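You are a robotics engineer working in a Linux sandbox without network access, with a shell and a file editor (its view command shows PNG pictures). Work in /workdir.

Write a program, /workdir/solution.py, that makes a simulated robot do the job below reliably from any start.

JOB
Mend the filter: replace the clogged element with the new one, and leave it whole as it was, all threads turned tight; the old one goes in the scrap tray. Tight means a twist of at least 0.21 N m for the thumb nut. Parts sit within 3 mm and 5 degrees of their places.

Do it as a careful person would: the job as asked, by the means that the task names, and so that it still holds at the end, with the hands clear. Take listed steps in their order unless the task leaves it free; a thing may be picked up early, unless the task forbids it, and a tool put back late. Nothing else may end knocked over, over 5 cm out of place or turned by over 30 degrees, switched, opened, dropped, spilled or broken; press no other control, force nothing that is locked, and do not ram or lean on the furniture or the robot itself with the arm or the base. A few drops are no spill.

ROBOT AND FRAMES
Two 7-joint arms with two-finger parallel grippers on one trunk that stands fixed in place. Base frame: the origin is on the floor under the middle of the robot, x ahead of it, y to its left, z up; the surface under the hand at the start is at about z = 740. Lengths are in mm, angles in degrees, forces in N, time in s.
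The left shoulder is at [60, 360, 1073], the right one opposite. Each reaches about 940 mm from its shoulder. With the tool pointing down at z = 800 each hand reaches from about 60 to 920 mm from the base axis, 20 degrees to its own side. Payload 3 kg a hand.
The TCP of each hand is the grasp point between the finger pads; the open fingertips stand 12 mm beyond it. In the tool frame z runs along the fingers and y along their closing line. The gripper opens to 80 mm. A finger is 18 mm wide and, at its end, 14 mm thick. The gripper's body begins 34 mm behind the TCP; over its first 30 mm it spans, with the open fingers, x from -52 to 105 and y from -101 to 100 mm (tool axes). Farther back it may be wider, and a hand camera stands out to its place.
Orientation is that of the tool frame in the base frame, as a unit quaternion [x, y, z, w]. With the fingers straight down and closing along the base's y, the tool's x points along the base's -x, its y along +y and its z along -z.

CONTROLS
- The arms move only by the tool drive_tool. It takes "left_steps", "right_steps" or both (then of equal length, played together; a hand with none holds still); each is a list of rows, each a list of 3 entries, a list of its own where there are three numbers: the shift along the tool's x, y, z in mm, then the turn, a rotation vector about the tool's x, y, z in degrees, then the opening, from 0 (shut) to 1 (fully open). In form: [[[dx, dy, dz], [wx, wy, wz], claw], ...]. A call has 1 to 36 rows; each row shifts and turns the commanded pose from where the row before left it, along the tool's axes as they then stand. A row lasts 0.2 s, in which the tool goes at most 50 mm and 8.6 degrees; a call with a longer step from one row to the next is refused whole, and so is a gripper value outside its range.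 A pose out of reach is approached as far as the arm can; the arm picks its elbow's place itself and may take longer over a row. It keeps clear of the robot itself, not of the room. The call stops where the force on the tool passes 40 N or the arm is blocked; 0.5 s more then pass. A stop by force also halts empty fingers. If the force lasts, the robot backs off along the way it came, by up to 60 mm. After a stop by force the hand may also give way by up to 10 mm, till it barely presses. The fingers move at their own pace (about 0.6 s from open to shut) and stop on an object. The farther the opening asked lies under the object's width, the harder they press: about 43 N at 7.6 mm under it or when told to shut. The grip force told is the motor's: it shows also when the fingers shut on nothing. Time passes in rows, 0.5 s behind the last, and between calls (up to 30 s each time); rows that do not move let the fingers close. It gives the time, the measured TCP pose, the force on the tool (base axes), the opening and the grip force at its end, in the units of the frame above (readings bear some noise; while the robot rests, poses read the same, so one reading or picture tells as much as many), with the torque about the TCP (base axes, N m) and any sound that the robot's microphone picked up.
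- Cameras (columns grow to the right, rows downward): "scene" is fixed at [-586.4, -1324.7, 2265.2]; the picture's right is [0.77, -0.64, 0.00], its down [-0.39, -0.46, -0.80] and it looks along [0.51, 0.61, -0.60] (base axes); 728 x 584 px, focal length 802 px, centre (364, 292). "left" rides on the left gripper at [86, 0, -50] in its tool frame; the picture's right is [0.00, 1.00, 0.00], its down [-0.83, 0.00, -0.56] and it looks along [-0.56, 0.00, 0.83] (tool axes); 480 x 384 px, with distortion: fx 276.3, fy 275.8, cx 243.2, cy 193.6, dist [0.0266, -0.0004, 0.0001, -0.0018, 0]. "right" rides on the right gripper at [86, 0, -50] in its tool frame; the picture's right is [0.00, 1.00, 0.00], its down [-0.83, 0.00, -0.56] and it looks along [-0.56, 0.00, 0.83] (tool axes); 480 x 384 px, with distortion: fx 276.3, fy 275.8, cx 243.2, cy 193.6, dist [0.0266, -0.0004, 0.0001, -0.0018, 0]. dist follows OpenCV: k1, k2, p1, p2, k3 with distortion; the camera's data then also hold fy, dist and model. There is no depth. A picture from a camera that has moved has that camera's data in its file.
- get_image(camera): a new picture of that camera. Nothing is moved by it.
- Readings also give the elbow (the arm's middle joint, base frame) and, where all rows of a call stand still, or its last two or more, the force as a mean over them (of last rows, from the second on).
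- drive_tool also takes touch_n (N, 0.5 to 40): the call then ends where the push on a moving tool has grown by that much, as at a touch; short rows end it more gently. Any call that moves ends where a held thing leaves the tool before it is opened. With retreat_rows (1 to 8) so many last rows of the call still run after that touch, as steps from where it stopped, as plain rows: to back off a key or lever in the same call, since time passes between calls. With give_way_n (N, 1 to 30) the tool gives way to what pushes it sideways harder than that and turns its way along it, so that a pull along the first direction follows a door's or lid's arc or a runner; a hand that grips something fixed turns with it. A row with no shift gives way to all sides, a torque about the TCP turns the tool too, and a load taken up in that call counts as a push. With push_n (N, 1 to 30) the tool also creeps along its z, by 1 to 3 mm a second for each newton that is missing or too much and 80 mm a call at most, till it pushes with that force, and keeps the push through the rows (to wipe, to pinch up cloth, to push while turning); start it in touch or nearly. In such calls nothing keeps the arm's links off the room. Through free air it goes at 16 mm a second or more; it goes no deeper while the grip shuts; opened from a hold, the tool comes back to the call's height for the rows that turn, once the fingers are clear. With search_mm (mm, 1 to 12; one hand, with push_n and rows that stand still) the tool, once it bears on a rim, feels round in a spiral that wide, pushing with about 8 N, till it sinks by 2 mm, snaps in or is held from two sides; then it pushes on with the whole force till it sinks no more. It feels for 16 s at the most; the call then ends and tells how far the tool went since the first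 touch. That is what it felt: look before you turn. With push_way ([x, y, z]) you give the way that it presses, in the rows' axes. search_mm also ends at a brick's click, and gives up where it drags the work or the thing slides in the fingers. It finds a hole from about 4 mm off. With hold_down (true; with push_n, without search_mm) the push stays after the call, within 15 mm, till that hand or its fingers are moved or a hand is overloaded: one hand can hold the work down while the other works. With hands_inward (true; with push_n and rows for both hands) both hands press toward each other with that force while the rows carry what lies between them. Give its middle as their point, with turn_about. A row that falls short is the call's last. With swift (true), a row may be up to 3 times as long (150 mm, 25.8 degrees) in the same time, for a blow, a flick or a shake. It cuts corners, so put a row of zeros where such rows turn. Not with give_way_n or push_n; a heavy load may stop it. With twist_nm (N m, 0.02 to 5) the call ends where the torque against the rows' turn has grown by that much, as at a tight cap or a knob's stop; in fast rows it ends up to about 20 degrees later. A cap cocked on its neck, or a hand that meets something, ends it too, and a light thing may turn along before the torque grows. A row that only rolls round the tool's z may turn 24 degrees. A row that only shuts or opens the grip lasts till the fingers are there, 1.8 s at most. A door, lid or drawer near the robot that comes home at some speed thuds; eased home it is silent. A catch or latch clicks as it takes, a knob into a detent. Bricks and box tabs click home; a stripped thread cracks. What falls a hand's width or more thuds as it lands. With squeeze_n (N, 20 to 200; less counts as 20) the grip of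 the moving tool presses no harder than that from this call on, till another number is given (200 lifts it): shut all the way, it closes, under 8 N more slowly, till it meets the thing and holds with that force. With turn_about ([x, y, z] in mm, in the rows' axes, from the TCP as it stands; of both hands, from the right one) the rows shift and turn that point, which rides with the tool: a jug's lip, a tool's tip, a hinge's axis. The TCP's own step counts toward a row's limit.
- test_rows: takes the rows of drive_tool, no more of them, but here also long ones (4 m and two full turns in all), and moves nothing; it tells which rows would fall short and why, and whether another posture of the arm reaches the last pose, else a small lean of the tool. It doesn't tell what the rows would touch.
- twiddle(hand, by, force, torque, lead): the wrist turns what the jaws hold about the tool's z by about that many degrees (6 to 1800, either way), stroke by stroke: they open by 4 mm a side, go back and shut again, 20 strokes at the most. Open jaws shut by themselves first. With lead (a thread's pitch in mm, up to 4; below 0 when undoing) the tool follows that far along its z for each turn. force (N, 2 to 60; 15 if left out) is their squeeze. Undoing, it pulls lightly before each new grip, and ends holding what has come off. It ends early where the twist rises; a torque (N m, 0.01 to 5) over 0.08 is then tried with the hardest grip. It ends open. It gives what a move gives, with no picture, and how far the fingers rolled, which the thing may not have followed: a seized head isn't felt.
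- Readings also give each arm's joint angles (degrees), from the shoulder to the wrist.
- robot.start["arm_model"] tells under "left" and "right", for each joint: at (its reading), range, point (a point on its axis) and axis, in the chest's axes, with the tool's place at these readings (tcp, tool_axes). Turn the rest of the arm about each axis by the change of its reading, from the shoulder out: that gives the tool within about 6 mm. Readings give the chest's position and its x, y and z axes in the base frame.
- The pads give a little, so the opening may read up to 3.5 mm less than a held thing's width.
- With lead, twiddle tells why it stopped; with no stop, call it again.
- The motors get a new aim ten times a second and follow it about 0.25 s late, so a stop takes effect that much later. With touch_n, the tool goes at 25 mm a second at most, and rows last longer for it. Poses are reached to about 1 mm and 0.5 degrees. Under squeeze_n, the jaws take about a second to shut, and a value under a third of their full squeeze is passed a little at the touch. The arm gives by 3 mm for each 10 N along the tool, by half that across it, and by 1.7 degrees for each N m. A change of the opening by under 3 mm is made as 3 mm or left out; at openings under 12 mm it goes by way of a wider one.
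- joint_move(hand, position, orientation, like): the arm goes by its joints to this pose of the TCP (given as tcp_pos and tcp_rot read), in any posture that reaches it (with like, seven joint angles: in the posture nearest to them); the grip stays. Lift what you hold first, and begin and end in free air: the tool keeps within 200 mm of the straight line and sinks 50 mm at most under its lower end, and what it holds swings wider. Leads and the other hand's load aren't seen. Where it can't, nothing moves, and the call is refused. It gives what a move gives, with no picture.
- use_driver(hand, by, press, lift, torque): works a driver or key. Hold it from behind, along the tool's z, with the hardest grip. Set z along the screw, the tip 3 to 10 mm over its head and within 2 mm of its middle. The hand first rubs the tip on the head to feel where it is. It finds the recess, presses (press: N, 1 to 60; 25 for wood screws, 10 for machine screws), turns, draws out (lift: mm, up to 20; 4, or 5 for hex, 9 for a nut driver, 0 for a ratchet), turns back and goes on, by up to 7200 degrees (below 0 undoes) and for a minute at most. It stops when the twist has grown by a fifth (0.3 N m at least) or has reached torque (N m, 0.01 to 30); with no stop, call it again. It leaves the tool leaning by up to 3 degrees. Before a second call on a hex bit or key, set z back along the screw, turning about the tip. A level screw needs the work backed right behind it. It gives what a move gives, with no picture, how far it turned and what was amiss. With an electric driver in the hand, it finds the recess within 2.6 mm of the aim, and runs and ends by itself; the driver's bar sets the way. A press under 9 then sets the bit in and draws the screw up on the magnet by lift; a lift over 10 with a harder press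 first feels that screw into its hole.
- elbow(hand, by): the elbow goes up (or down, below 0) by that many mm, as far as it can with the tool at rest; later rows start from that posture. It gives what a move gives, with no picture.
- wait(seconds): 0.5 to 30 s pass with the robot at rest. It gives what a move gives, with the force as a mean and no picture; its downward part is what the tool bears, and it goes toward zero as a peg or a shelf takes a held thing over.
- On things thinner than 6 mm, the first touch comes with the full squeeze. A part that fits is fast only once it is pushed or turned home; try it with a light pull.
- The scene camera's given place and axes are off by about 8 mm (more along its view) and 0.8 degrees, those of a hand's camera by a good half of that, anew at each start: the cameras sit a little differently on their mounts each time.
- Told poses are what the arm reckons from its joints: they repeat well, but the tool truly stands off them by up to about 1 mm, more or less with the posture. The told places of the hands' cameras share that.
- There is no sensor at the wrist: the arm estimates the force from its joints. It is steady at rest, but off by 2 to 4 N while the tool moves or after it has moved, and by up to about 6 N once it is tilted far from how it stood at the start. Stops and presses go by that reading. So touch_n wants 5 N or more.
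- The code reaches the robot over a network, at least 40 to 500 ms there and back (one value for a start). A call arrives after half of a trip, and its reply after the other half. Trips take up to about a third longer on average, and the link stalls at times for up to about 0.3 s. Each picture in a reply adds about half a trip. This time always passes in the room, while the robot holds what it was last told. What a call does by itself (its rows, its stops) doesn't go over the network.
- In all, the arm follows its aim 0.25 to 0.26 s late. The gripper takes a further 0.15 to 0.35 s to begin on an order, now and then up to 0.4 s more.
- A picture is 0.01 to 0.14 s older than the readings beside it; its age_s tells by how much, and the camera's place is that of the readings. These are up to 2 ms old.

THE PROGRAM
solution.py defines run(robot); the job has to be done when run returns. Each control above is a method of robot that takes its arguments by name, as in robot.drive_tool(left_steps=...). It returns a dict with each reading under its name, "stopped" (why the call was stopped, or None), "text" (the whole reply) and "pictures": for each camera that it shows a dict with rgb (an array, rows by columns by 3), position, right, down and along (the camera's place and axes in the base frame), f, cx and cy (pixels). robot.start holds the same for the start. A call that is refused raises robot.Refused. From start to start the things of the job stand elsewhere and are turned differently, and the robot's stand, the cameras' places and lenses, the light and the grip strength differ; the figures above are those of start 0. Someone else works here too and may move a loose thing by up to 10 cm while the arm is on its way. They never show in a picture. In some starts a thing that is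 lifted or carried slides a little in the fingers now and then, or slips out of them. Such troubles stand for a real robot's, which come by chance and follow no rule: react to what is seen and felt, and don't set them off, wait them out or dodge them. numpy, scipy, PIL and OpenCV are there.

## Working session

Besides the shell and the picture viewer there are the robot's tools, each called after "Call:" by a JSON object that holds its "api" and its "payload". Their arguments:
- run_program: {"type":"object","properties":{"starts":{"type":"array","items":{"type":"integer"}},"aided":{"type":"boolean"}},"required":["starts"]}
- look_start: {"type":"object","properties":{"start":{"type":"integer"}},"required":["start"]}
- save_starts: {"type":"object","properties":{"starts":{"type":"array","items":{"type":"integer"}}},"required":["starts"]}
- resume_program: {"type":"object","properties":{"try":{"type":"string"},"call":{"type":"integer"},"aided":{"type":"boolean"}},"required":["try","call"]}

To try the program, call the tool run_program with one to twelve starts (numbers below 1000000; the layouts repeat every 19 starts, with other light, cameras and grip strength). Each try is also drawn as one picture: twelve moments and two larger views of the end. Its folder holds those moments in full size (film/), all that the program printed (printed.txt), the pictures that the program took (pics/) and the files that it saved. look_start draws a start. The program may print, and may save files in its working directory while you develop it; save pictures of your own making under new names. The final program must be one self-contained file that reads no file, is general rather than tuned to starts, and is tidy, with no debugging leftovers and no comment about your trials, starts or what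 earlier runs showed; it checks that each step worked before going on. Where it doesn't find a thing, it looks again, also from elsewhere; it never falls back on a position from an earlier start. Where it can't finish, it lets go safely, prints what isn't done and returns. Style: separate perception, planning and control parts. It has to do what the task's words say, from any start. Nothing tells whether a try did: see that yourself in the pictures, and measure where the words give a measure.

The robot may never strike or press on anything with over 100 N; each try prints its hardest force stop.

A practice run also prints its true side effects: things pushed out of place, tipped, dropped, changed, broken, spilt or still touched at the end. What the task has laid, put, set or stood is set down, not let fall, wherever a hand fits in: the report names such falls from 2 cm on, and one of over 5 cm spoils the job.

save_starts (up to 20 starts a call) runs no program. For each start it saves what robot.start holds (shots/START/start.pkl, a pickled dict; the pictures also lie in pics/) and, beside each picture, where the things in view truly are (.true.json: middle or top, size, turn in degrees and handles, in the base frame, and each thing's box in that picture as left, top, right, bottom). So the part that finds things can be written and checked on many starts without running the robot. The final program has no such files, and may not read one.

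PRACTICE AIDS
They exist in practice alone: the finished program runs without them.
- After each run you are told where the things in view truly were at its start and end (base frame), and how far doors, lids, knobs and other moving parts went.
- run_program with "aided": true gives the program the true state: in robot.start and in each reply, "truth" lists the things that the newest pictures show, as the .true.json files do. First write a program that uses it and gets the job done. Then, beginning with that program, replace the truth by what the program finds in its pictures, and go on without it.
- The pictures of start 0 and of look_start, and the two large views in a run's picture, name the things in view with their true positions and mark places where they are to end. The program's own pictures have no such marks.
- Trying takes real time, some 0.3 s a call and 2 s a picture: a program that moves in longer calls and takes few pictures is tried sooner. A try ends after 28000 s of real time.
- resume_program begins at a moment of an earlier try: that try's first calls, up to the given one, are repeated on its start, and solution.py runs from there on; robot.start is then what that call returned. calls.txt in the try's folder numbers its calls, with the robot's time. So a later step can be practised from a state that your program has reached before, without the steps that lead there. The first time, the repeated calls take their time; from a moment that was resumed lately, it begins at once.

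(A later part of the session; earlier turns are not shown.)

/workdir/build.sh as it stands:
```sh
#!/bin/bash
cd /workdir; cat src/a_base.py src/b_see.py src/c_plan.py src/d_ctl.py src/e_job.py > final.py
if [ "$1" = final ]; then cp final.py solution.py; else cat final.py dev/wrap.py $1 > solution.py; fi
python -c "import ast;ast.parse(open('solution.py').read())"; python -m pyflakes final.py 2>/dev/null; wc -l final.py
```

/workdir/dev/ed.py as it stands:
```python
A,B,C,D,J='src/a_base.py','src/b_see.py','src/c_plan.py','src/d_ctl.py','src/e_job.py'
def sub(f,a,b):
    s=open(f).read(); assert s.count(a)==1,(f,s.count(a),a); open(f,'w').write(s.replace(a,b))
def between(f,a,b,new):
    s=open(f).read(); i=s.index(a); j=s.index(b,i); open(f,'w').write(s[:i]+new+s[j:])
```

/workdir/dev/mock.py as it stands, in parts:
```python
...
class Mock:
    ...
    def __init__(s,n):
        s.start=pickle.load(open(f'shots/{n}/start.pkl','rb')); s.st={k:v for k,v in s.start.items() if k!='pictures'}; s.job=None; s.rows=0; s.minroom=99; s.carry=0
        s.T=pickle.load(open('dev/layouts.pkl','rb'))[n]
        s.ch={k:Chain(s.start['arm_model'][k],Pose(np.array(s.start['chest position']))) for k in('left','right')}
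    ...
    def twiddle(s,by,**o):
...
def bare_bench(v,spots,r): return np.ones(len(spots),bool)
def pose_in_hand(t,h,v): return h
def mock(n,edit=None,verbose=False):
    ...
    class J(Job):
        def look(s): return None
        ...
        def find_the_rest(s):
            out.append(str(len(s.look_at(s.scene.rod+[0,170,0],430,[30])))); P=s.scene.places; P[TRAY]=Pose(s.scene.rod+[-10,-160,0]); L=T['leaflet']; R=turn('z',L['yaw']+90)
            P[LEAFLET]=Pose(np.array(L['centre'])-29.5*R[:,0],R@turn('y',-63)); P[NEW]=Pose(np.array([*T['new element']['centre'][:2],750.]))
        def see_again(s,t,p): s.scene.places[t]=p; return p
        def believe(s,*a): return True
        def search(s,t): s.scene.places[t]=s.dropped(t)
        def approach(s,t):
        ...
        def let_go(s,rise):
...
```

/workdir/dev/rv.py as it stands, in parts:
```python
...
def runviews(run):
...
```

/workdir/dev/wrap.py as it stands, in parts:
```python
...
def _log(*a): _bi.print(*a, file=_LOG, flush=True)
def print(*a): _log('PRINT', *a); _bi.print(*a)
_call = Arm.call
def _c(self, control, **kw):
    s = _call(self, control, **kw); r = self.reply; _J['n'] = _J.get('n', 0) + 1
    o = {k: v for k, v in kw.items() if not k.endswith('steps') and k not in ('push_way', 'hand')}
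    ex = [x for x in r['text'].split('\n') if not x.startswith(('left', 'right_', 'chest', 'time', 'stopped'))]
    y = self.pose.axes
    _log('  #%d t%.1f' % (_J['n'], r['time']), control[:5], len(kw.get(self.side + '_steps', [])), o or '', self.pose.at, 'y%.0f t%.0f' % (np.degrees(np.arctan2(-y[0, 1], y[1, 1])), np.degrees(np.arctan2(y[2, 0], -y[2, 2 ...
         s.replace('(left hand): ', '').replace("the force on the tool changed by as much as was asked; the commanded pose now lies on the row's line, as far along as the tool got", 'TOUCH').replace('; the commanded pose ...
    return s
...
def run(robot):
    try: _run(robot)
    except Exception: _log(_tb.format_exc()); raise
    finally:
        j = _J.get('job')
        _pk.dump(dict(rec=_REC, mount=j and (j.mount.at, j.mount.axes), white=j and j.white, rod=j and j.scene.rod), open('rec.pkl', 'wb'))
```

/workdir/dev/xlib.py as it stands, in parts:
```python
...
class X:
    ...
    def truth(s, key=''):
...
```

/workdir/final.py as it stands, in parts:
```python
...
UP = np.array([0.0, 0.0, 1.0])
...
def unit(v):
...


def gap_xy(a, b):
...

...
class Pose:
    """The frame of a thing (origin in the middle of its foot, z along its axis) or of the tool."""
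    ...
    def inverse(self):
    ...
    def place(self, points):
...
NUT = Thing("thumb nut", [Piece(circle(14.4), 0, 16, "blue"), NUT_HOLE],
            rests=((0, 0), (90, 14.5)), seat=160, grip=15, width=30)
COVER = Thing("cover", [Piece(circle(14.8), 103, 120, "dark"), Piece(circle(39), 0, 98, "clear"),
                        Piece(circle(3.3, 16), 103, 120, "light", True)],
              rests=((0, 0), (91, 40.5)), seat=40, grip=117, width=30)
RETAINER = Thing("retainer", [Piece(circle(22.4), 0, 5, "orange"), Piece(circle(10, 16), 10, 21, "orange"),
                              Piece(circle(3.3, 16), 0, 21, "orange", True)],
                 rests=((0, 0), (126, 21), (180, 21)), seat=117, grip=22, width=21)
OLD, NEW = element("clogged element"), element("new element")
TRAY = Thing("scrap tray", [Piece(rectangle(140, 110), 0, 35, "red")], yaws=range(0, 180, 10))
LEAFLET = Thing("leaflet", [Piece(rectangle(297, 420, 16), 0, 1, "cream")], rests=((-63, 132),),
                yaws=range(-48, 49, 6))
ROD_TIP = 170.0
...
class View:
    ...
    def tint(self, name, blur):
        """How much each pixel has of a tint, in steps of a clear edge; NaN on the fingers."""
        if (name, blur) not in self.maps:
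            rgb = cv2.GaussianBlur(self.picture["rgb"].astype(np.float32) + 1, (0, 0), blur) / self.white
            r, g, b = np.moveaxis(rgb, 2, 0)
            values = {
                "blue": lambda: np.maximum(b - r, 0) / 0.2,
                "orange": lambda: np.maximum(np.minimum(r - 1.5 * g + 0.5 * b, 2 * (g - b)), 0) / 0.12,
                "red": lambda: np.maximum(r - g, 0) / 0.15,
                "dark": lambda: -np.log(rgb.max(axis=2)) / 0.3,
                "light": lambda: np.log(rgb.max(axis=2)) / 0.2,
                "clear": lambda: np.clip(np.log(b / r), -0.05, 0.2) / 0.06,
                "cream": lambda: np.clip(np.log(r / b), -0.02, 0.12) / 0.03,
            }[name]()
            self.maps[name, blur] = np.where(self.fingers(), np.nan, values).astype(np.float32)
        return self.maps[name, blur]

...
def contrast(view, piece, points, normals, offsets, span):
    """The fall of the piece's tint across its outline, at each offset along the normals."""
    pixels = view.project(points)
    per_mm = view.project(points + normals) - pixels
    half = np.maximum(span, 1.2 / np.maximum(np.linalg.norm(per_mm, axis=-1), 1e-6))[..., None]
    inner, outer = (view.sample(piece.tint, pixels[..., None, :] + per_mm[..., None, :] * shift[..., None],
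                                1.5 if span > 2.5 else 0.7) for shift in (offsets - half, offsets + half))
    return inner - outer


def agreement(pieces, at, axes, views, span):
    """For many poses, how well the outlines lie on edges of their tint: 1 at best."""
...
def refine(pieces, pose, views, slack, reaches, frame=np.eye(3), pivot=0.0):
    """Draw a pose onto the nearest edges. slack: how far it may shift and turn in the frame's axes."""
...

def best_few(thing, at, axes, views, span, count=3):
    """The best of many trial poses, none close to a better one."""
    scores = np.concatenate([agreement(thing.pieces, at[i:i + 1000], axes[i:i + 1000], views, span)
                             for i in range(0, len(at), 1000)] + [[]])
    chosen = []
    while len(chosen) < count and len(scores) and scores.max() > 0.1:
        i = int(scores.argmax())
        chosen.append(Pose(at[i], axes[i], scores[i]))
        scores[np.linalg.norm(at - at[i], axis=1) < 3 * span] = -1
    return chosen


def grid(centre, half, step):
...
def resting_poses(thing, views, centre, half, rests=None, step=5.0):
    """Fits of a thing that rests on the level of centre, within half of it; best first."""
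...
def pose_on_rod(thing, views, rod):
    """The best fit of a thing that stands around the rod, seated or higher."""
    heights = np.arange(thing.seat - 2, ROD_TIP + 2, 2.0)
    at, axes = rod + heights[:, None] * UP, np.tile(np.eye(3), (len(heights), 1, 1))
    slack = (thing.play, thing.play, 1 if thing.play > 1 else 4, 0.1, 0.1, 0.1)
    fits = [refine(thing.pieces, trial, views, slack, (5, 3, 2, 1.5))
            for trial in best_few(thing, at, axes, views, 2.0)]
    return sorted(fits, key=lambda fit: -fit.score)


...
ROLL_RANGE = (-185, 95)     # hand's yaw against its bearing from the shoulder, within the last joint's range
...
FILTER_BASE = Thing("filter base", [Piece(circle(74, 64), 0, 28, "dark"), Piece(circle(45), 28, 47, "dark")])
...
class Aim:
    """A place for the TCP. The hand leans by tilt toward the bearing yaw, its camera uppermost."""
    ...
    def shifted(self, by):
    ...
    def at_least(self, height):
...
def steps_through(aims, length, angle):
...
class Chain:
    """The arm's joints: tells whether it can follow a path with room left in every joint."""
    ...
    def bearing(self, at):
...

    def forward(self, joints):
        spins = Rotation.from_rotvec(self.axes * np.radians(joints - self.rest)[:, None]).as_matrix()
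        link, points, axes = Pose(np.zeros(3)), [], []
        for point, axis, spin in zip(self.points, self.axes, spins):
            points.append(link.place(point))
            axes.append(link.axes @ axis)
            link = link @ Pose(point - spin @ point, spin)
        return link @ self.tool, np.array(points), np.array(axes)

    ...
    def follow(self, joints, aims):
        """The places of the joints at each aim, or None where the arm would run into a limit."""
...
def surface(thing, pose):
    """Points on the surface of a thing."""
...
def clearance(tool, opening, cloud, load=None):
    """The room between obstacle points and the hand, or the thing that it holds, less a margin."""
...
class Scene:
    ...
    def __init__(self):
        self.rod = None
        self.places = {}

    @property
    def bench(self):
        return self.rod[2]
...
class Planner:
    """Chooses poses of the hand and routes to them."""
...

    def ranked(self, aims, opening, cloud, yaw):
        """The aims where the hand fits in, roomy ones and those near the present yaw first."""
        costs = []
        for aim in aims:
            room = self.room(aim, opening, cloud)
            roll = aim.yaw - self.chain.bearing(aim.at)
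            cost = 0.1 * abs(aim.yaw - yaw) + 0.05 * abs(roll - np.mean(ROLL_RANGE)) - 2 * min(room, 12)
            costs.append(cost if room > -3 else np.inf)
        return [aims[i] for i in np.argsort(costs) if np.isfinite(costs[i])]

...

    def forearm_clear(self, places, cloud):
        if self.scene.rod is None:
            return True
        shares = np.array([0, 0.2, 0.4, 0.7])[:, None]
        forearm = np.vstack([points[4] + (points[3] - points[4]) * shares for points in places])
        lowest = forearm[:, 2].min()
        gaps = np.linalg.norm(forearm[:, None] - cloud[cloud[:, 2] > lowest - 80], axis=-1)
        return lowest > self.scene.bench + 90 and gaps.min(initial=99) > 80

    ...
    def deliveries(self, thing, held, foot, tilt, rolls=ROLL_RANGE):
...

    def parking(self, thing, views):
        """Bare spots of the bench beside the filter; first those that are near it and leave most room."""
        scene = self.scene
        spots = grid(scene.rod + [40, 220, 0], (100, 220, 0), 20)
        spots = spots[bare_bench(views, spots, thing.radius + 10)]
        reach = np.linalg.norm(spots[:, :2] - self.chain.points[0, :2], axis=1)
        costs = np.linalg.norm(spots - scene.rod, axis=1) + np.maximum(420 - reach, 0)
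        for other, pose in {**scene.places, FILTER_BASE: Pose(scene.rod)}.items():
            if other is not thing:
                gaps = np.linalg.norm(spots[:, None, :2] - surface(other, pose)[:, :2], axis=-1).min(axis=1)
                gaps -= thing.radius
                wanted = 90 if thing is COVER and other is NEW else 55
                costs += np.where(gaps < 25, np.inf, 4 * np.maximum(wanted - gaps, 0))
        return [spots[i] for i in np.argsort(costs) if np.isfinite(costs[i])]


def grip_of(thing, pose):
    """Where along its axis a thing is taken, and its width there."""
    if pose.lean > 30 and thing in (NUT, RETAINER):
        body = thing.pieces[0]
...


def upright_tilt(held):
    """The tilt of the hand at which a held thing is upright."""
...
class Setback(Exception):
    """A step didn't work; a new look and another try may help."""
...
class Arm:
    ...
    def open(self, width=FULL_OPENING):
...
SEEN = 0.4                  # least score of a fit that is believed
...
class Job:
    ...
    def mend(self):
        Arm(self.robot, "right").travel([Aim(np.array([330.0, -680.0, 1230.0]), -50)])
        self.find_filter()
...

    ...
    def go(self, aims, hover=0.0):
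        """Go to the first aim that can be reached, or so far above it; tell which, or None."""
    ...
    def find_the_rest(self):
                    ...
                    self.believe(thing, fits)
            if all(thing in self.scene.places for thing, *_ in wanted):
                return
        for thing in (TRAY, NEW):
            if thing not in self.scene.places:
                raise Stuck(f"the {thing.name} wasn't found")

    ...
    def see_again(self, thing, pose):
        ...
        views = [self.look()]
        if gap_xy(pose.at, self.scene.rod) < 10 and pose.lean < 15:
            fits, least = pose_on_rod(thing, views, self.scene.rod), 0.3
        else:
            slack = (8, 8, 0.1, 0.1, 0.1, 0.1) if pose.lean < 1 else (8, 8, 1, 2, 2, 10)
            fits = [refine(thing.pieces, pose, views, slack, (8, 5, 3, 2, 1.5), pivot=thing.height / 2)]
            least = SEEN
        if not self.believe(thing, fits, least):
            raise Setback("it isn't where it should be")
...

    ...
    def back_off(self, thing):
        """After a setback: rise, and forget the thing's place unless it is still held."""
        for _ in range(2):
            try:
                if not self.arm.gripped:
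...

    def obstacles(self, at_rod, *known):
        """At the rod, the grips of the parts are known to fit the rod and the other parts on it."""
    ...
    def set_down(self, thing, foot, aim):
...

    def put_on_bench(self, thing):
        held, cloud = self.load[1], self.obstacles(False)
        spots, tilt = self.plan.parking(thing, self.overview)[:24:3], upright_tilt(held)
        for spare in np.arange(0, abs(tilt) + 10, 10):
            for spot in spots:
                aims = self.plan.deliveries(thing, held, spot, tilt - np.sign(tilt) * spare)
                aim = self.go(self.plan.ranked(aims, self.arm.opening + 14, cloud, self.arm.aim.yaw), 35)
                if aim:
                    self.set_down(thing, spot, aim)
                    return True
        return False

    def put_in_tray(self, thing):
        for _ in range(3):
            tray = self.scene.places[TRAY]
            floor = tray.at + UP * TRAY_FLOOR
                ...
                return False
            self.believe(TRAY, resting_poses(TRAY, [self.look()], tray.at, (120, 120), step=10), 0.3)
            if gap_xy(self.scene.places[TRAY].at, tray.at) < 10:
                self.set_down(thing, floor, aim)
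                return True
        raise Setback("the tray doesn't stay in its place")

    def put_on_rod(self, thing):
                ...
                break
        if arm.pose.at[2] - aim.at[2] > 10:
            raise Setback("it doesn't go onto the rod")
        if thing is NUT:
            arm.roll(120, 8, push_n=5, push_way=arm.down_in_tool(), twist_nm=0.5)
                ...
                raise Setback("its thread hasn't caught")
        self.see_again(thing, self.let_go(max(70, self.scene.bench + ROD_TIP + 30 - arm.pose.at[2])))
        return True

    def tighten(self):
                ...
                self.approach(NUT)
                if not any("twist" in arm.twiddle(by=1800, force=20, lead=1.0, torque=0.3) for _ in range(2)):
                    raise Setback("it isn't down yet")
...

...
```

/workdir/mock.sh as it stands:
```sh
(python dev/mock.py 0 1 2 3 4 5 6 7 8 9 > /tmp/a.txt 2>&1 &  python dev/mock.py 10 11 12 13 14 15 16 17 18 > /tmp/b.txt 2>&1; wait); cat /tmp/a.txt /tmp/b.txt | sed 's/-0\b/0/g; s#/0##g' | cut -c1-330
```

```bash
cd /workdir; python - <<'EOF'
exec(open('dev/ed.py').read())
# tints
sub(B,'''                "dark": lambda: -np.log(rgb.max(axis=2)) / 0.3,''','''                "dark": lambda: (1.5 * np.log(rgb.min(axis=2)) - 2.5 * np.log(rgb.max(axis=2))) / 0.3,''')
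sub(B,'''    return inner - outer
''','''    return np.abs(inner - outer) if piece.tint == "light" else inner - outer
''')
sub(B,'''    fits = [refine(thing.pieces, trial, views, slack, (5, 3, 2, 1.5))
            for trial in best_few(thing, at, axes, views, 2.0)]''','''    pieces = thing.pieces[:1] if thing is COVER else thing.pieces
    fits = [refine(pieces, trial, views, slack, (5, 3, 2, 1.5)) for trial in best_few(pieces, at, axes, views, 2.0)]''')
sub(B,'''    slack = (thing.play, thing.play, 1 if thing.play > 1 else 4, 0.1, 0.1, 0.1)''','''    slack = (thing.play, thing.play, 4, 0.1, 0.1, 0.1)''')
s=open(B).read()
s=s.replace('def best_few(thing,','def best_few(pieces,').replace('agreement(thing.pieces, at[i:i','agreement(pieces, at[i:i').replace('best_few(thing,','best_few(thing.pieces,')
open(B,'w').write(s)
# reach
sub(C,'''    def forward(self, joints):''','''    def stretch(self, aim):
        """How far the wrist is from the shoulder at an aim, as a share of the arm's length."""
        shoulder, wrist = aim.pose.inverse().place(self.points[0]), self.tool.inverse().place(self.points[4])
        length = np.linalg.norm(self.points[[0, 4]] - self.points[3], axis=1).sum()
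        return np.hypot(np.hypot(*shoulder[:2]) - np.hypot(*wrist[:2]), shoulder[2] - wrist[2]) / length

    def forward(self, joints):''')
between(C,'    def ranked(','    def forearm_clear','''    def cost(self, aim, opening, cloud, yaw):
        """Low for an aim that is roomy, well within reach and near the present yaw."""
        stretch = self.chain.stretch(aim)
        room = self.room(aim, opening, cloud) if stretch < 0.985 else -99
        roll = aim.yaw - self.chain.bearing(aim.at)
        cost = 0.1 * abs(aim.yaw - yaw) + 0.05 * abs(roll - np.mean(ROLL_RANGE)) + 400 * max(stretch - 0.92, 0)
        return cost - 2 * min(room, 12) if room > -3 else np.inf

    def ranked(self, aims, opening, cloud, yaw):
        return cheapest(aims, [self.cost(aim, opening, cloud, yaw) for aim in aims])

    def crossings(self, start, goal):
        """Ways between two aims: straight, with the hand upright between them, and drawn in."""
        yield [start, goal]
        if abs(start.tilt) + abs(goal.tilt) > 10:
            yield [start, Aim(start.at, start.yaw), Aim(goal.at, goal.yaw), goal]
        inward = [aim.shifted(unit((self.chain.points[0] - aim.at) * [1, 1, 0]) * 130) for aim in (start, goal)]
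        yield [start, *inward, goal]

    def route(self, start, joints, goal, opening, load=None, then=None):
        """The lowest clear way to a goal (and on down to then) that the arm can follow, or None."""
        if self.chain.stretch(goal) > 0.99:
            return None
        cloud = self.scene.cloud(load[0]) if load else self.scene.cloud()
        lowest = min(start.at[2], goal.at[2])
        for crossing in self.crossings(start, goal):
            for level in np.arange(lowest, max(start.at[2], goal.at[2], lowest + 300) + 1, 25):
                across = [aim.at_least(level) for aim in crossing]
                if all(clearance(aim.pose, opening, cloud, load) > 4 for aim in steps_through(across, 20, 10)):
                    way = [start, *across, goal]
                    places = self.chain.follow(joints, steps_through(way + ([then] if then else []), 60, 15))
                    if places and self.forearm_clear(places, cloud):
                        return way[1:]
                    break
        return None

''')
between(C,'    def parking(','def grip_of','''    def parking(self, thing):
        """Bare spots of the bench and their costs: low where near the filter and far from other things."""
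        scene, spots = self.scene, self.scene.bare
        reach = np.linalg.norm(spots[:, :2] - self.chain.points[0, :2], axis=1)
        costs = np.linalg.norm(spots - scene.rod, axis=1) + np.maximum(400 - reach, 0) + 2 * np.maximum(reach - 680, 0)
        for other, pose in {**scene.places, FILTER_BASE: Pose(scene.rod)}.items():
            if other is not thing:
                gaps = np.linalg.norm(spots[:, None, :2] - surface(other, pose)[:, :2], axis=-1).min(axis=1)
                gaps -= thing.radius
                wanted = 90 if other is LEAFLET or {thing, other} == {COVER, NEW} else 55
                costs += np.where(gaps < 25, np.inf, 3 * np.maximum(wanted - gaps, 0))
        return [(spots[i], costs[i] / 5) for i in cheapest(range(len(spots)), costs)]


def cheapest(choices, costs):
    return [choices[i] for i in np.argsort(costs) if np.isfinite(costs[i])]


''')
sub(C,'''        self.places = {}

''','''        self.places = {}
        self.bare = None    # spots of the bench that are clear of all else

''')
sub(J,'''np.array([330.0, -680.0, 1230.0]), -50)''','''np.array([280.0, -540.0, 1250.0]), -35)''')
sub(J,'''            if all(thing in self.scene.places for thing, *_ in wanted):
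                return
''','''            if all(thing in self.scene.places for thing, *_ in wanted):
                break
        spots = grid(rod + [40, 220, 0], (100, 220, 0), 20)
        self.scene.bare = spots[bare_bench(self.overview, spots, 35)]
''')
sub(J,'''        if gap_xy(pose.at, self.scene.rod) < 10 and pose.lean < 15:
            fits, least = pose_on_rod(thing, views, self.scene.rod), 0.3
        else:
            slack = (8, 8, 0.1, 0.1, 0.1, 0.1) if pose.lean < 1 else (8, 8, 1, 2, 2, 10)
            fits = [refine(thing.pieces, pose, views, slack, (8, 5, 3, 2, 1.5), pivot=thing.height / 2)]
            least = SEEN
        if not self.believe(thing, fits, least):''','''        if gap_xy(pose.at, self.scene.rod) < 10 and pose.lean < 15 and thing.play < 1:
            fits = pose_on_rod(thing, views, self.scene.rod)
        else:
            slack = (8, 8, 0.1, 0.1, 0.1, 0.1) if pose.lean < 1 else (8, 8, 1, 2, 2, 10)
            fits = [refine(thing.pieces, pose, views, slack, (8, 5, 3, 2, 1.5), pivot=thing.height / 2)]
        if not self.believe(thing, fits):''')
sub(J,'''        for _ in range(2):
            self.arm.twiddle(by=-1800''','''        for _ in range(6):
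            self.arm.twiddle(by=-1800''')
sub(J,'''lead=1.0, torque=0.3) for _ in range(2)):''','''lead=1.0, torque=0.3) for _ in range(6)):''')
between(J,'    def put_on_bench(','    def put_in_tray','''    def put_on_bench(self, thing):
        arm, held, cloud = self.arm, self.load[1], self.obstacles(False)
        spots, tilt = self.plan.parking(thing), upright_tilt(held)
        for spare in np.arange(0, abs(tilt) + 10, 10):
            for some in (spots[:12:3], spots[12:60:8]):
                choices = [(aim, spot, cost + self.plan.cost(aim, arm.opening + 14, cloud, arm.aim.yaw))
                           for spot, cost in some
                           for aim in self.plan.deliveries(thing, held, spot, tilt - np.sign(tilt) * spare)]
                for aim, spot, _ in cheapest(choices, [cost for *_, cost in choices])[:12]:
                    if self.go([aim], 35):
                        self.set_down(thing, spot, aim)
                        return True
        return False

''')
sub(J,'''            self.believe(TRAY, resting_poses(TRAY, [self.look()], tray.at, (120, 120), step=10), 0.3)
            if gap_xy(self.scene.places[TRAY].at, tray.at) < 10:
                self.set_down(thing, floor, aim)
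                return True
        raise Setback("the tray doesn't stay in its place")
''','''            if self.tray_has_stayed():
                self.set_down(thing, floor, aim)
                self.tray_has_stayed()
                return True
        raise Setback("the tray doesn't stay in its place")

    def tray_has_stayed(self):
        before = self.scene.places[TRAY].at
        self.believe(TRAY, resting_poses(TRAY, [self.look()], before, (120, 120), step=10))
        return gap_xy(self.scene.places[TRAY].at, before) < 10
''')
sub(J,'''        if arm.pose.at[2] - aim.at[2] > 10:
            raise Setback("it doesn't go onto the rod")
''','''        proud = arm.pose.at[2] - aim.at[2]
        if proud > 10:
            raise Setback("it doesn't go onto the rod")
''')
sub(J,'''        self.see_again(thing, self.let_go(max(70, self.scene.bench + ROD_TIP + 30 - arm.pose.at[2])))
        return True''','''        pose = self.let_go(max(70, self.scene.bench + ROD_TIP + 30 - arm.pose.at[2]))
        if proud <= 1.8:
            self.see_again(thing, Pose(np.array([pose.at[0], pose.at[1], seat[2]])))
        return True''')
sub('dev/mock.py','''            P[LEAFLET]=''','''            s.scene.bare=grid(s.scene.rod + [40, 220, 0], (100, 220, 0), 20); P[LEAFLET]=''')
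sub('dev/mock.py','''def believe(s,*a): return True''','''def believe(s,*a): return True
        def straighten(s): Job.straighten(s)''')
L=pickle=__import__('pickle').load(open('dev/layouts.pkl','rb'))
print(L[12]['leaflet'],L[13]['leaflet'],L[6]['leaflet'])
EOF
./build.sh; bash mock.sh
python - <<'EOF'
exec(open('dev/rv.py').read())
V,rod=runviews('014_start6')
for n,t in ((27,NUT),(58,COVER),(176,COVER),(179,COVER),(181,COVER),(71,COVER),(71,RETAINER),(162,RETAINER),(162,COVER),(133,RETAINER),(133,COVER),(84,OLD),(119,NEW),(133,NEW),(91,NEW),(176,NUT)):
    f=pose_on_rod(t,[V[n]],rod); print(n,t.name,[(x.at-rod,round(x.score,2)) for x in f[:1]])
f=refine(OLD.pieces,Pose(np.array([603,-160,754.])),[V[96]],(8,8,.1,.1,.1,.1),(8,5,3,2,1.5)); print(f.at,f.score)
for n,t in ((91,OLD),(114,NEW),(128,NEW)):
    c=np.array(V[n].truth[t.name]['centre'])-UP*35; held=V[n].tool.inverse()@Pose(c); r=pose_in_hand(t,held,V[n]); print(n,r.at-held.at,r.score)
    held.at=held.at+[3,0,-6]; r=pose_in_hand(t,held,V[n]); print(n,r.at-held.at,r.score)
EOF
```

```text
{'centre': [np.float64(990.0), np.float64(110.0), 883], 'yaw': -80, 'guess': 1} {'centre': [np.float64(990.0), np.float64(110.0), 883], 'yaw': -80, 'guess': 1} {'name': 'leaflet', 'centre': [956.0, 37.0, 883.0], 'size': [420.0, 193.0, 265.0], 'yaw': -86.0, 'tilt': 0, 'foot_top_z': [750.0, 1015.0]}
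1272 final.py
0 ok [410.   0.] rows 617 247 room 10 jm 1 5s xxxxxxxxx 1 thu<39 >60,160@11 cov<25 >-60,160@11 ret<25 >40,260@11 clo<39/45 >-10,-160@-45/45 new<-59/45 >0,0@-45/45 ret<-87 >0,0@-59 cov<-73/20 >0,0@-59/20 thu<-73 >0,0@-170 thu<-171
1 ok [410.  50.] rows 649 249 room 11 jm 1 3s xxxxxxxxx 1 thu<53 >40,140@53 cov<67 >60,260@25 ret<53 >60,380@-87 clo<-45/45 >-10,-160@-31/45 new<-73/45 >0,0@-59/45 ret<-101 >0,0@-45 cov<-73 >0,0@-45 thu<-59 >0,0@-156 thu<-157
2 ok [560.  50.] rows 664 256 room 26 jm 2 3s xxxxxxxx- 1 thu<39 >-60,140@-3 cov<11 >-60,260@-17 ret<11 >80,340@-31 clo<-31/45 >-10,-160@-73/45 new<-101/20 >40,140@-101/20 new<-59/45 >0,0@-45/45 ret<-73 >0,0@-45 cov<-73 >0,0@-45 thu<-59 >0,0@-170 thu<-171
3 ok [460.   0.] rows 660 261 room 15 jm 2 3s xxxxxxxxx 1 thu<39 >60,200@-115 cov<-87 >20,300@-115 ret<-73 >60,120@-171 clo<-115/45 >-10,-160@-101/45 new<-143/45 >0,0@-129/45 ret<-101 >0,0@-87 cov<-115 >0,0@-73 thu<-101 >0,0@-170 thu<-171
4 ok [460. 100.] rows 711 272 room 12 jm 2 5s xxxxxxxxx 1 thu<53 >-60,120@95 cov<95 >0,340@53 ret<95 >140,380@39 clo<81/45 >-10,-160@53/45 new<-115/45 >0,0@-87/45 ret<-45 >0,0@-3 cov<-45 >0,0@-3 thu<-17 >-20,140@-31 thu<-31 >0,0@-156 thu<-157
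5 ok [ 460. -100.] rows 612 246 room 21 jm 2 3s xxxxxxxx- 1 thu<39 >-40,140@-3 cov<-3 >-20,280@-31 ret<-17 >20,160@11 clo<-45/45 >-10,-160@-101/45 new<-101/45 >0,0@-115/45 ret<-87 >0,0@-73 cov<-87 >0,0@-59 thu<-59 >0,0@-170 thu<-171
6 ok [610.   0.] rows 652 273 room 32 jm 1 3s xxxxxxxxx 1 thu<39 >-60,180@25 cov<39 >0,300@11 ret<39 >120,220@11 clo<67/45 >-10,-160@-101/45 new<39/45 >0,0@67/45 ret<25 >0,0@39 cov<11 >0,0@39 thu<25 >0,0@-86 thu<-87
7 ok [410.   0.] rows 641 247 room 14 jm 1 3s xxxxxxxxx 1 thu<39 >40,200@39 cov<53 >80,300@11 ret<39 >100,140@-3 clo<11/45 >-10,-160@-45/45 new<-157/45 >0,0@-143/45 ret<25 >0,0@39 cov<-3 >0,0@25 thu<-3 >0,0@-100 thu<-101
8 ok [710.   0.] rows 650 255 room 34 jm 1 2s xxxxxxxxx 1 thu<39 >-60,180@-3 cov<11 >0,300@-17 ret<-3 >-60,400@-45 clo<-101/45 >-10,-160@-143/45 new<-115/45 >0,0@-101/45 ret<-73 >0,0@-45 cov<-59 >0,0@-45 thu<-59 >0,0@-170 thu<-171
9 FAIL there is no room to set the cover down [460. -50.] rows 173 31 room 24 jm 0 4s xxxxxxxxx 1 thu<25 >0,260@-59 cov<-31
10 ok [460.   0.] rows 625 242 room 23 jm 1 3s xxxxxxxxx 1 thu<53 >80,120@39 cov<53 >40,220@25 ret<39 >140,60@11 clo<25/45 >-10,-160@-59/45 new<-59/45 >0,0@-45/45 ret<11 >0,0@25 cov<-3 >0,0@11 thu<-73 >0,0@-170 thu<-171
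11 ok [410.  50.] rows 677 272 room 10 jm 1 8s xxxxxxxxx 1 thu<53 >80,160@-129 cov<-115 >60,260@-143 ret<-87 >0,358@-87/-10 L10 clo<-45/45 >-10,-160@-31/45 new<-59/20 >-40,140@-59/20 new<-17/45 >0,0@-3/45 ret<67/20 >0,0@95/20 cov<53 >0,0@81 thu<39 >0,0@-58 thu<-59
12 ok [760.  50.] rows 648 251 room 14 jm 1 2s -x-x-xxxx 1 thu<39 >-60,220@-3 cov<11 >-20,320@-17 ret<11 >-60,140@-3 clo<-115/45 >-10,-160@-143/45 new<-185/45 >0,0@-171/45 ret<-185 >0,0@-171 cov<-185 >0,0@-157 thu<-171 >0,0@-170 thu<-171
13 ok [760.  50.] rows 659 260 room 31 jm 1 3s -x-x-xxxx 1 thu<39 >-60,220@39 cov<53 >-20,320@25 ret<53 >0,160@-115 clo<-115/45 >-10,-160@-143/45 new<67/45 >0,0@95/45 ret<67 >0,0@81 cov<53 >0,0@81 thu<67 >0,0@-44 thu<-45
14 ok [410.   0.] rows 662 260 room 10 jm 1 4s xxxxxxxxx 1 thu<39 >40,180@-87 cov<-31 >0,280@-59 ret<-59 >120,380@-101 clo<-45/45 >-10,-160@-45/45 new<-171/45 >0,0@-157/45 ret<-171 >0,0@-115 cov<-143 >0,0@-101 thu<-115 >0,0@-170 thu<-171
15 ok [410. -50.] rows 613 245 room 21 jm 1 3s xxxxxxxxx 1 thu<39 >100,100@39 cov<53 >60,320@11 ret<39 >80,160@67 clo<81/45 >-10,-160@67/45 new<-3/45 >0,0@11/45 ret<11 >0,0@25 cov<-17 >0,0@11 thu<39 >0,0@-72 thu<-73
16 ok [410.   0.] rows 622 252 room 11 jm 1 3s xxxxxxxxx 1 thu<39 >40,160@11 cov<25 >0,260@-3 ret<25 >-40,140@-115 clo<-101/45 >-10,-160@-87/45 new<-87/45 >0,0@-87/45 ret<-115 >0,0@-101 cov<-129 >0,0@-101 thu<-101 >0,0@-170 thu<-171
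17 ok [510. -50.] rows 649 260 room 16 jm 2 3s xxxxxxxx- 1 thu<39 >-60,200@-45 cov<-31 >100,340@-59 ret<-31 >-60,280@-45 clo<-45/45 >-10,-160@-87/45 new<-157/45 >0,0@-143/45 ret<-185 >0,0@-157 cov<-185 >0,0@-143 thu<-157 >0,0@-170 thu<-171
18 ok [410. -50.] rows 627 252 room 16 jm 1 3s xxxxxxxxx 1 thu<53 >60,180@-101 cov<-73 >20,280@-101 ret<-73 >80,100@-115 clo<-101/45 >-10,-160@-87/45 new<-129/45 >0,0@-115/45 ret<-101 >0,0@-87 cov<-115 >0,0@-87 thu<-101 >0,0@-170 thu<-171
27 thumb nut [(array([ -0. ,  -0. , 160.2]), 0.66)]
58 cover [(array([-0. , -0.1, 40.2]), 0.94)]
176 cover [(array([ 0.1, -0.2, 40.5]), 0.94)]
179 cover [(array([ 0. ,  0.2, 40.6]), 0.91)]
181 cover [(array([ 0.1, -0. , 41.1]), 0.67)]
71 cover [(array([ -0. ,   0. , 115.1]), 0.4)]
71 retainer [(array([  0.2,   0. , 117.5]), 0.7)]
162 retainer [(array([ -0. ,  -0.2, 117.4]), 0.7)]
162 cover [(array([-0. , -0. , 82.5]), 0.19)]
133 retainer []
133 cover [(array([-0. , -0. , 41.9]), 0.2)]
84 clogged element [(array([ 0.2, -1. , 47.7]), 0.71)]
119 new element [(array([-0.1, -0.8, 48.8]), 0.7)]
133 new element [(array([-0.2, -0.9, 48.6]), 0.69)]
91 new element [(array([ 2.4,  0.2, 69. ]), 0.1)]
176 thumb nut [(array([ -0. ,  -0. , 154.5]), 0.08)]
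[ 603.  -161.4  754. ] 0.6899854149534989
91 [0. 0. 0.] 0.8880114624688128
91 [-4.2  0.1  8.2] 0.9295760895832165
114 [0. 0. 0.] 0.566821668443835
114 [-3.7 -0.3  9.5] 0.7765883118165127
128 [0. 0. 0.] 0.6411599416882106
128 [-4.  -0.6  9.2] 0.7561137588015777
```

```bash
cd /workdir; python - <<'EOF'
exec(open('dev/mock.py').read().split("if __name__")[0])
_p=Job.put_on_bench
def p(self,thing):
    print(thing.name,self.arm.joints,[(s-self.scene.rod)[:2].tolist()+[round(c)] for s,c in self.plan.parking(thing)[:60:6]],len(self.plan.parking(thing)))
    print({t.name:(q.at-self.scene.rod).round().tolist() for t,q in self.scene.places.items()})
    return _p(self,thing)
Job.put_on_bench=p
_f=Chain.follow;_c=Planner.forearm_clear
import collections;C=collections.Counter()
def f(s,*a):
    r=_f(s,*a); C['follow',r is not None]+=1; return r
def c(s,*a):
    r=_c(s,*a); C['forearm',bool(r)]+=1; return r
Chain.follow=f;Planner.forearm_clear=c
mock(9);print(C);C.clear();mock(11);print(C)
print(pickle.load(open('dev/layouts.pkl','rb'))[9]['leaflet'],pickle.load(open('dev/layouts.pkl','rb'))[11]['leaflet'])
EOF
```

```text
thumb nut [-10.  21.  59. 119. -23.  52.  41.] [[0.0, 260.0, 52], [-20.0, 240.0, 55], [20.0, 220.0, 58], [-40.0, 280.0, 60], [80.0, 120.0, 62], [-40.0, 300.0, 65], [80.0, 100.0, 67], [-40.0, 320.0, 70], [20.0, 340.0, 73], [80.0, 180.0, 76]] 117
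{'clogged element': [0.0, 0.0, 47.0], 'retainer': [0.0, 0.0, 117.0], 'cover': [0.0, 0.0, 40.0], 'scrap tray': [-10.0, -160.0, 0.0], 'leaflet': [198.0, 123.0, 133.0], 'new element': [-21.0, 155.0, 0.0]}
cover [-22.  13.  71. 113. -14.  63. -21.] [[0.0, 380.0, 77], [0.0, 420.0, 84], [20.0, 400.0, 85], [-20.0, 420.0, 88], [60.0, 440.0, 91], [40.0, 400.0, 95], [100.0, 440.0, 99], [20.0, 340.0, 103], [40.0, 340.0, 111]] 54
{'clogged element': [0.0, 0.0, 47.0], 'retainer': [0.0, 0.0, 117.0], 'scrap tray': [-10.0, -160.0, 0.0], 'leaflet': [198.0, 123.0, 133.0], 'new element': [-21.0, 155.0, 0.0], 'thumb nut': [0.0, 260.0, 0.0]}
cover [-22.  13.  71. 113. -14.  63. -21.] [[0.0, 380.0, 77], [0.0, 420.0, 84], [20.0, 400.0, 85], [-20.0, 420.0, 88], [60.0, 440.0, 91], [40.0, 400.0, 95], [100.0, 440.0, 99], [20.0, 340.0, 103], [40.0, 340.0, 111]] 54
{'clogged element': [0.0, 0.0, 47.0], 'retainer': [0.0, 0.0, 117.0], 'scrap tray': [-10.0, -160.0, 0.0], 'leaflet': [198.0, 123.0, 133.0], 'new element': [-21.0, 155.0, 0.0], 'thumb nut': [0.0, 260.0, 0.0]}
9 FAIL there is no room to set the cover down [460. -50.] rows 173 31 room 24 jm 0 4s xxxxxxxxx 1 thu<25/-0 >0,260@-59/0 cov<-31/0
Counter({('follow', False): 198, ('follow', True): 14, ('forearm', True): 14})
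thumb nut [-43. -37.  82. 138.  45.  57.  21.] [[80.0, 160.0, 36], [60.0, 200.0, 42], [80.0, 100.0, 47], [20.0, 200.0, 49], [60.0, 240.0, 49], [20.0, 240.0, 53], [0.0, 200.0, 55], [80.0, 280.0, 58], [-60.0, 200.0, 60], [80.0, 300.0, 62]] 174
{'clogged element': [0.0, 0.0, 47.0], 'retainer': [0.0, 0.0, 117.0], 'cover': [0.0, 0.0, 40.0], 'scrap tray': [-10.0, -160.0, 0.0], 'leaflet': [232.0, 61.0, 133.0], 'new element': [-10.0, 119.0, 0.0]}
cover [ -21.  -26.   58.  133.   24.   64. -134.] [[60.0, 260.0, 57], [60.0, 300.0, 61], [100.0, 280.0, 66], [100.0, 320.0, 67], [0.0, 300.0, 70], [80.0, 360.0, 74], [-40.0, 280.0, 74], [20.0, 240.0, 77], [80.0, 380.0, 78], [-40.0, 300.0, 78]] 128
{'clogged element': [0.0, 0.0, 47.0], 'retainer': [0.0, 0.0, 117.0], 'scrap tray': [-10.0, -160.0, 0.0], 'leaflet': [232.0, 61.0, 133.0], 'new element': [-10.0, 119.0, 0.0], 'thumb nut': [80.0, 160.0, 0.0]}
retainer [ -29.  -16.   70.  140.   20.   47. -102.] [[-60.0, 220.0, 65], [-20.0, 220.0, 73], [100.0, 100.0, 77], [-60.0, 280.0, 79], [120.0, 100.0, 80], [120.0, 340.0, 82], [60.0, 360.0, 83], [20.0, 400.0, 84], [80.0, 420.0, 86], [120.0, 420.0, 87]] 90
{'clogged element': [0.0, 0.0, 47.0], 'scrap tray': [-10.0, -160.0, 0.0], 'leaflet': [232.0, 61.0, 133.0], 'new element': [-10.0, 119.0, 0.0], 'thumb nut': [80.0, 160.0, 0.0], 'cover': [60.0, 260.0, 0.0]}
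new element [ 44.   6. -10. 149. -24.  40. -34.] [[-40.0, 140.0, 44], [-40.0, 160.0, 53], [-20.0, 180.0, 71], [-20.0, 200.0, 84], [140.0, 380.0, 88], [-60.0, 240.0, 90], [60.0, 420.0, 96], [120.0, 360.0, 99], [100.0, 360.0, 106], [-60.0, 300.0, 113]] 60
{'scrap tray': [-10.0, -160.0, 0.0], 'leaflet': [232.0, 61.0, 133.0], 'thumb nut': [80.0, 160.0, 0.0], 'cover': [60.0, 260.0, 0.0], 'retainer': [0.0, 358.0, 0.0], 'clogged element': [-10.0, -160.0, 4.0]}
11 ok [410.  50.] rows 677 272 room 10 jm 1 8s xxxxxxxxx 1 thu<53/-0 >80,160@-129/0 cov<-115/-0 >60,260@-143/0 ret<-87/0 >0,358@-87/-10 L10 clo<-45/45 >-10,-160@-31/45 new<-59/20 >-40,140@-59/20 new<-17/45 >-0,-0@-3/45 ret<67/20 >-0,0@95/20 cov<53/-0 >-0,0@81/0 thu<39/0 >0,-0@-58/0 thu<-59/0
Counter({('follow', False): 133, ('follow', True): 31, ('forearm', True): 31})
{'name': 'leaflet', 'centre': [687.0, 76.0, 883.0], 'size': [420.0, 193.0, 265.0], 'yaw': -85.0, 'tilt': 0, 'foot_top_z': [750.0, 1015.0], 'box': [3, 74, 395, 304]} {'name': 'leaflet', 'centre': [670.0, 103.0, 883.0], 'size': [420.0, 193.0, 265.0], 'yaw': -106.0, 'tilt': 0, 'foot_top_z': [750.0, 1015.0], 'box': [-5, 37, 281, 351]}
```

```bash
cd /workdir; python - <<'EOF'
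exec(open('dev/mock.py').read().split("if __name__")[0])
_f=Chain.follow
def follow(self,joints,aims):
    r=_f(self,joints,aims)
    if r is None and DBG[0]:
        DBG[0]-=1
        least=np.minimum(self.room(joints) - 3, 10); j0=joints
        for k,aim in enumerate(aims):
            goal=aim.pose
            for _ in range(3):
                tool, points, axes = self.forward(joints)
                miss = np.r_[(goal.at - tool.at) / 300, Rotation.from_matrix(goal.axes @ tool.axes.T).as_rotvec()]
                rates = np.vstack([np.cross(axes, tool.at - points).T / 300, axes.T])
                joints = joints + np.degrees(rates.T @ np.linalg.solve(rates @ rates.T + 1e-4 * np.eye(6), miss))
            if np.linalg.norm(miss) > 0.004 or (self.room(joints) < least).any():
                if DBG[0]%6==0: print('fail',k,len(aims),j0,aim.at,'%.0f %.0f'%(aim.yaw,aim.tilt),joints,'%.4f'%np.linalg.norm(miss))
                break
    return r
Chain.follow=follow
DBG=[40]; mock(9);DBG=[60]; mock(11)
EOF
grep -n "joint" /workdir/dev/x*.py | head -5; grep -h " j \[" runs/01[0-3]*/log.txt 2>/dev/null | head -3; ls runs/010_start0
```

```text
fail 2 14 [-41.  15.  56. 150. -31.  25. -37.] [379. 240. 840.] -80 0 [-16.  -5.  40. 168.  13.  16. -68.] 0.2046
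fail 1 15 [-22.  13.  71. 113. -14.  63. -21.] [ 430.  -19. 1067.] -77 0 [-37. -16.  78. 122.  18.  63. -44.] 0.0664
fail 1 15 [-22.  13.  71. 113. -14.  63. -21.] [ 430.  -19. 1067.] -77 0 [-37. -16.  78. 122.  18.  63. -44.] 0.0664
fail 1 15 [-22.  13.  71. 113. -14.  63. -21.] [ 430.  -19. 1067.] -77 0 [-37. -16.  78. 122.  18.  63. -44.] 0.0664
fail 1 15 [-22.  13.  71. 113. -14.  63. -21.] [ 430.  -19. 1067.] -77 0 [-37. -16.  78. 122.  18.  63. -44.] 0.0664
fail 1 15 [-22.  13.  71. 113. -14.  63. -21.] [ 430.  -19. 1067.] -77 0 [-37. -16.  78. 122.  18.  63. -44.] 0.0664
fail 1 16 [-22.  13.  71. 113. -14.  63. -21.] [ 430.  -19. 1067.] -77 0 [-37. -16.  78. 122.  18.  63. -44.] 0.0664
9 FAIL there is no room to set the cover down [460. -50.] rows 173 31 room 24 jm 0 4s xxxxxxxxx 1 thu<25/-0 >0,260@-59/0 cov<-31/0
fail 2 14 [ -38.  -15.   46.  152.   17.   40. -156.] [384. 320. 942.] -150 0 [ -27.  -33.   40.  166.   30.   45. -164.] 0.0003
fail 4 17 [ -29.  -16.   70.  140.   20.   47. -102.] [302. 158. 954.] -115 0 [  -4.  -44.   51.  166.   42.   54. -105.] 0.0000
fail 4 15 [ -29.  -16.   70.  140.   20.   47. -102.] [307. 179. 944.] -116 0 [  -5.  -43.   49.  168.   41.   52. -109.] 0.0001
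fail 4 16 [ -29.  -16.   70.  140.   20.   47. -102.] [308. 173. 948.] -115 0 [  -5.  -44.   50.  167.   41.   53. -108.] 0.0000
fail 4 16 [ -29.  -16.   70.  140.   20.   47. -102.] [308. 174. 948.] -115 0 [  -5.  -44.   49.  167.   41.   53. -108.] 0.0000
fail 4 14 [ -29.  -16.   70.  140.   20.   47. -102.] [318. 188. 944.] -119 0 [  -7.  -42.   48.  168.   40.   51. -114.] 0.0002
fail 9 15 [ 54.   4.   0. 108.  -0.  68. -31.] [400. 169. 903.] -186 15 [  35.  -11.   -9.  165.  -31.   13. -132.] 0.0067
fail 11 17 [ 54.   4.   0. 108.  -0.  68. -31.] [400. 169. 878.] -214 15 [  49.   -5.  -21.  167.   -3.    3. -184.] 0.0024
fail 9 15 [ 54.   4.   0. 108.  -0.  68. -31.] [400. 169. 903.] -186 15 [  35.  -11.   -9.  165.  -31.   13. -132.] 0.0067
fail 11 17 [ 54.   4.   0. 108.  -0.  68. -31.] [400. 169. 878.] -214 15 [  49.   -5.  -21.  167.   -3.    3. -184.] 0.0024
11 ok [410.  50.] rows 677 272 room 10 jm 1 8s xxxxxxxxx 1 thu<53/-0 >80,160@-129/0 cov<-115/-0 >60,260@-143/0 ret<-87/0 >0,358@-87/-10 L10 clo<-45/45 >-10,-160@-31/45 new<-59/20 >-40,140@-59/20 new<-17/45 >-0,-0@-3/45 ret<67/20 >-0,0@95/20 cov<53/-0 >-0,0@81/0 thu<39/0 >0,-0@-58/0 thu<-59/0
/workdir/dev/x4.py:13:    x.move(up(960),R); x.pic(); print(x.last['left_joint angles'], x.last['left_elbow'])
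/workdir/dev/x7.py:4:    x.show=lambda tag: print(tag, x.last['time'], x.pose()[0], x.last['left_joint angles'], x.last['stopped'], file=log, flush=True)
/workdir/dev/x7.py:5:    y = X(robot,'right'); y.show=lambda tag: print(tag, y.last['time'], y.pose()[0], y.last['right_joint angles'], y.last['stopped'], file=log, flush=True)
/workdir/dev/x8.py:21:    x.pic(); print(x.last['left_joint angles'])
/workdir/dev/xlib.py:16:        print(tag, '| t', l['time'], 'p', l[k+'_tcp_pos'], 'F', l[k+'_force'], 'T', l[k+'_wrist_torque'], 'o', l[k+'_opening'], 'g', l[k+'_grasp_force'], 'j7', l[k+'_joint angles'][6], (l['stopped'] or '').replace('(left hand): the force on the tool changed by as much as was asked; the commanded pose now lies on the row\'s line, as far along as the tool got','TOUCH')[:200], *[x for x in l['text'].split('\n') if not x.startswith(('left','right_','chest','time','stopped'))])
calls.txt
film
film.png
log.txt
pics
printed.txt
shots.pkl
solution.py
```

```bash
cd /workdir; python - <<'EOF'
exec(open('dev/ed.py').read())
sub(C,'''            for _ in range(3):
                tool, points, axes = self.forward(joints)
                miss = np.r_[(goal.at - tool.at) / 300, Rotation.from_matrix(goal.axes @ tool.axes.T).as_rotvec()]
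''','''            for _ in range(8):
                tool, points, axes = self.forward(joints)
                miss = np.r_[(goal.at - tool.at) / 300, Rotation.from_matrix(goal.axes @ tool.axes.T).as_rotvec()]
                if np.linalg.norm(miss) < 0.004:
                    break
''')
sub(C,'''rates.T + 1e-4 * np.eye(6), miss))
            if np.linalg.norm(miss) > 0.004 or (self.room(joints) < least).any():''','''rates.T + 1e-3 * np.eye(6), miss))
            if np.linalg.norm(miss) >= 0.004 or (self.room(joints) < least).any():''')
sub('dev/wrap.py',"_J = {}","_J = {'v': 1}; _CALLS = []")
sub('dev/wrap.py',"    y = self.pose.axes\n","    y = self.pose.axes; _CALLS.append(dict(n=_J['n'], control=control, kw=kw, at=self.pose.at, axes=y, q=self.joints, side=self.side))\n")
sub('dev/wrap.py',"dict(rec=_REC,","dict(rec=_REC, calls=_CALLS, start={k: v for k, v in robot.start.items() if k != 'pictures'},")
sub('dev/wrap.py',"def print(*a): _log('PRINT', *a); _bi.print(*a)","def print(*a):\n    _log('PRINT', *a)\n    if str(a[0]).startswith(('Stopped', 'The ')): _bi.print(*a)")
EOF
./build.sh; bash mock.sh | cut -c1-90
```

```text
1274 final.py
0 ok [410.   0.] rows 606 240 room 11 jm 1 3s xxxxxxxxx 1 thu<39 >40,140@-45 cov<-31 >40,2
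1 ok [410.  50.] rows 635 249 room 11 jm 1 3s xxxxxxxxx 1 thu<53 >40,140@53 cov<67 >60,260
2 ok [560.  50.] rows 664 256 room 26 jm 1 3s xxxxxxxxx 1 thu<39 >-60,140@-3 cov<11 >-60,2
3 ok [460.   0.] rows 650 261 room 16 jm 3 3s xxxxxxxxx 1 thu<39 >60,200@-115 cov<-87 >20,
4 ok [460. 100.] rows 672 269 room 12 jm 1 3s xxxxxxxxx 1 thu<53 >-60,120@-73 cov<-59 >0,3
5 ok [ 460. -100.] rows 620 246 room 23 jm 1 3s xxxxxxxxx 1 thu<39 >-40,140@-3 cov<-3 >-20
6 ok [610.   0.] rows 651 273 room 32 jm 1 2s xxxxxxxxx 1 thu<39 >-60,180@25 cov<39 >0,300
7 ok [410.   0.] rows 649 253 room 14 jm 2 3s xxxxxxxxx 1 thu<39 >40,200@-87 cov<-59 >80,3
8 ok [710.   0.] rows 651 255 room 10 jm 1 2s xxxxxxxxx 1 thu<39 >-60,180@-3 cov<11 >0,300
9 ok [460. -50.] rows 693 295 room 11 jm 2 2s xxxxxxxxx 1 thu<39 >0,260@-59 cov<-31 >0,380
10 ok [460.   0.] rows 625 242 room 23 jm 1 3s xxxxxxxxx 1 thu<39 >80,120@39 cov<53 >40,22
11 ok [410.  50.] rows 672 263 room 10 jm 2 4s xxxxxxxxx 1 thu<53 >80,160@-129 cov<-101 >6
12 ok [760.  50.] rows 640 251 room 14 jm 1 2s -x-x-xxxx 1 thu<39 >-60,220@-3 cov<11 >-20,
13 ok [760.  50.] rows 651 262 room 11 jm 1 2s -x-x-xxxx 1 thu<39 >-60,220@39 cov<53 >-20,
14 ok [410.   0.] rows 625 249 room 12 jm 1 3s xxxxxxxxx 1 thu<39 >40,220@39 cov<67 >40,34
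15 ok [410. -50.] rows 613 245 room 21 jm 1 3s xxxxxxxxx 1 thu<39 >100,100@39 cov<53 >60,3
16 ok [410.   0.] rows 622 252 room 11 jm 1 3s xxxxxxxxx 1 thu<39 >40,160@11 cov<25 >0,260
17 ok [510. -50.] rows 657 262 room 25 jm 2 2s xxxxxxxxx 1 thu<39 >-60,200@-31 cov<-17 >-2
18 ok [410. -50.] rows 628 251 room 16 jm 1 3s xxxxxxxxx 1 thu<39 >60,180@-101 cov<-73 >20
```

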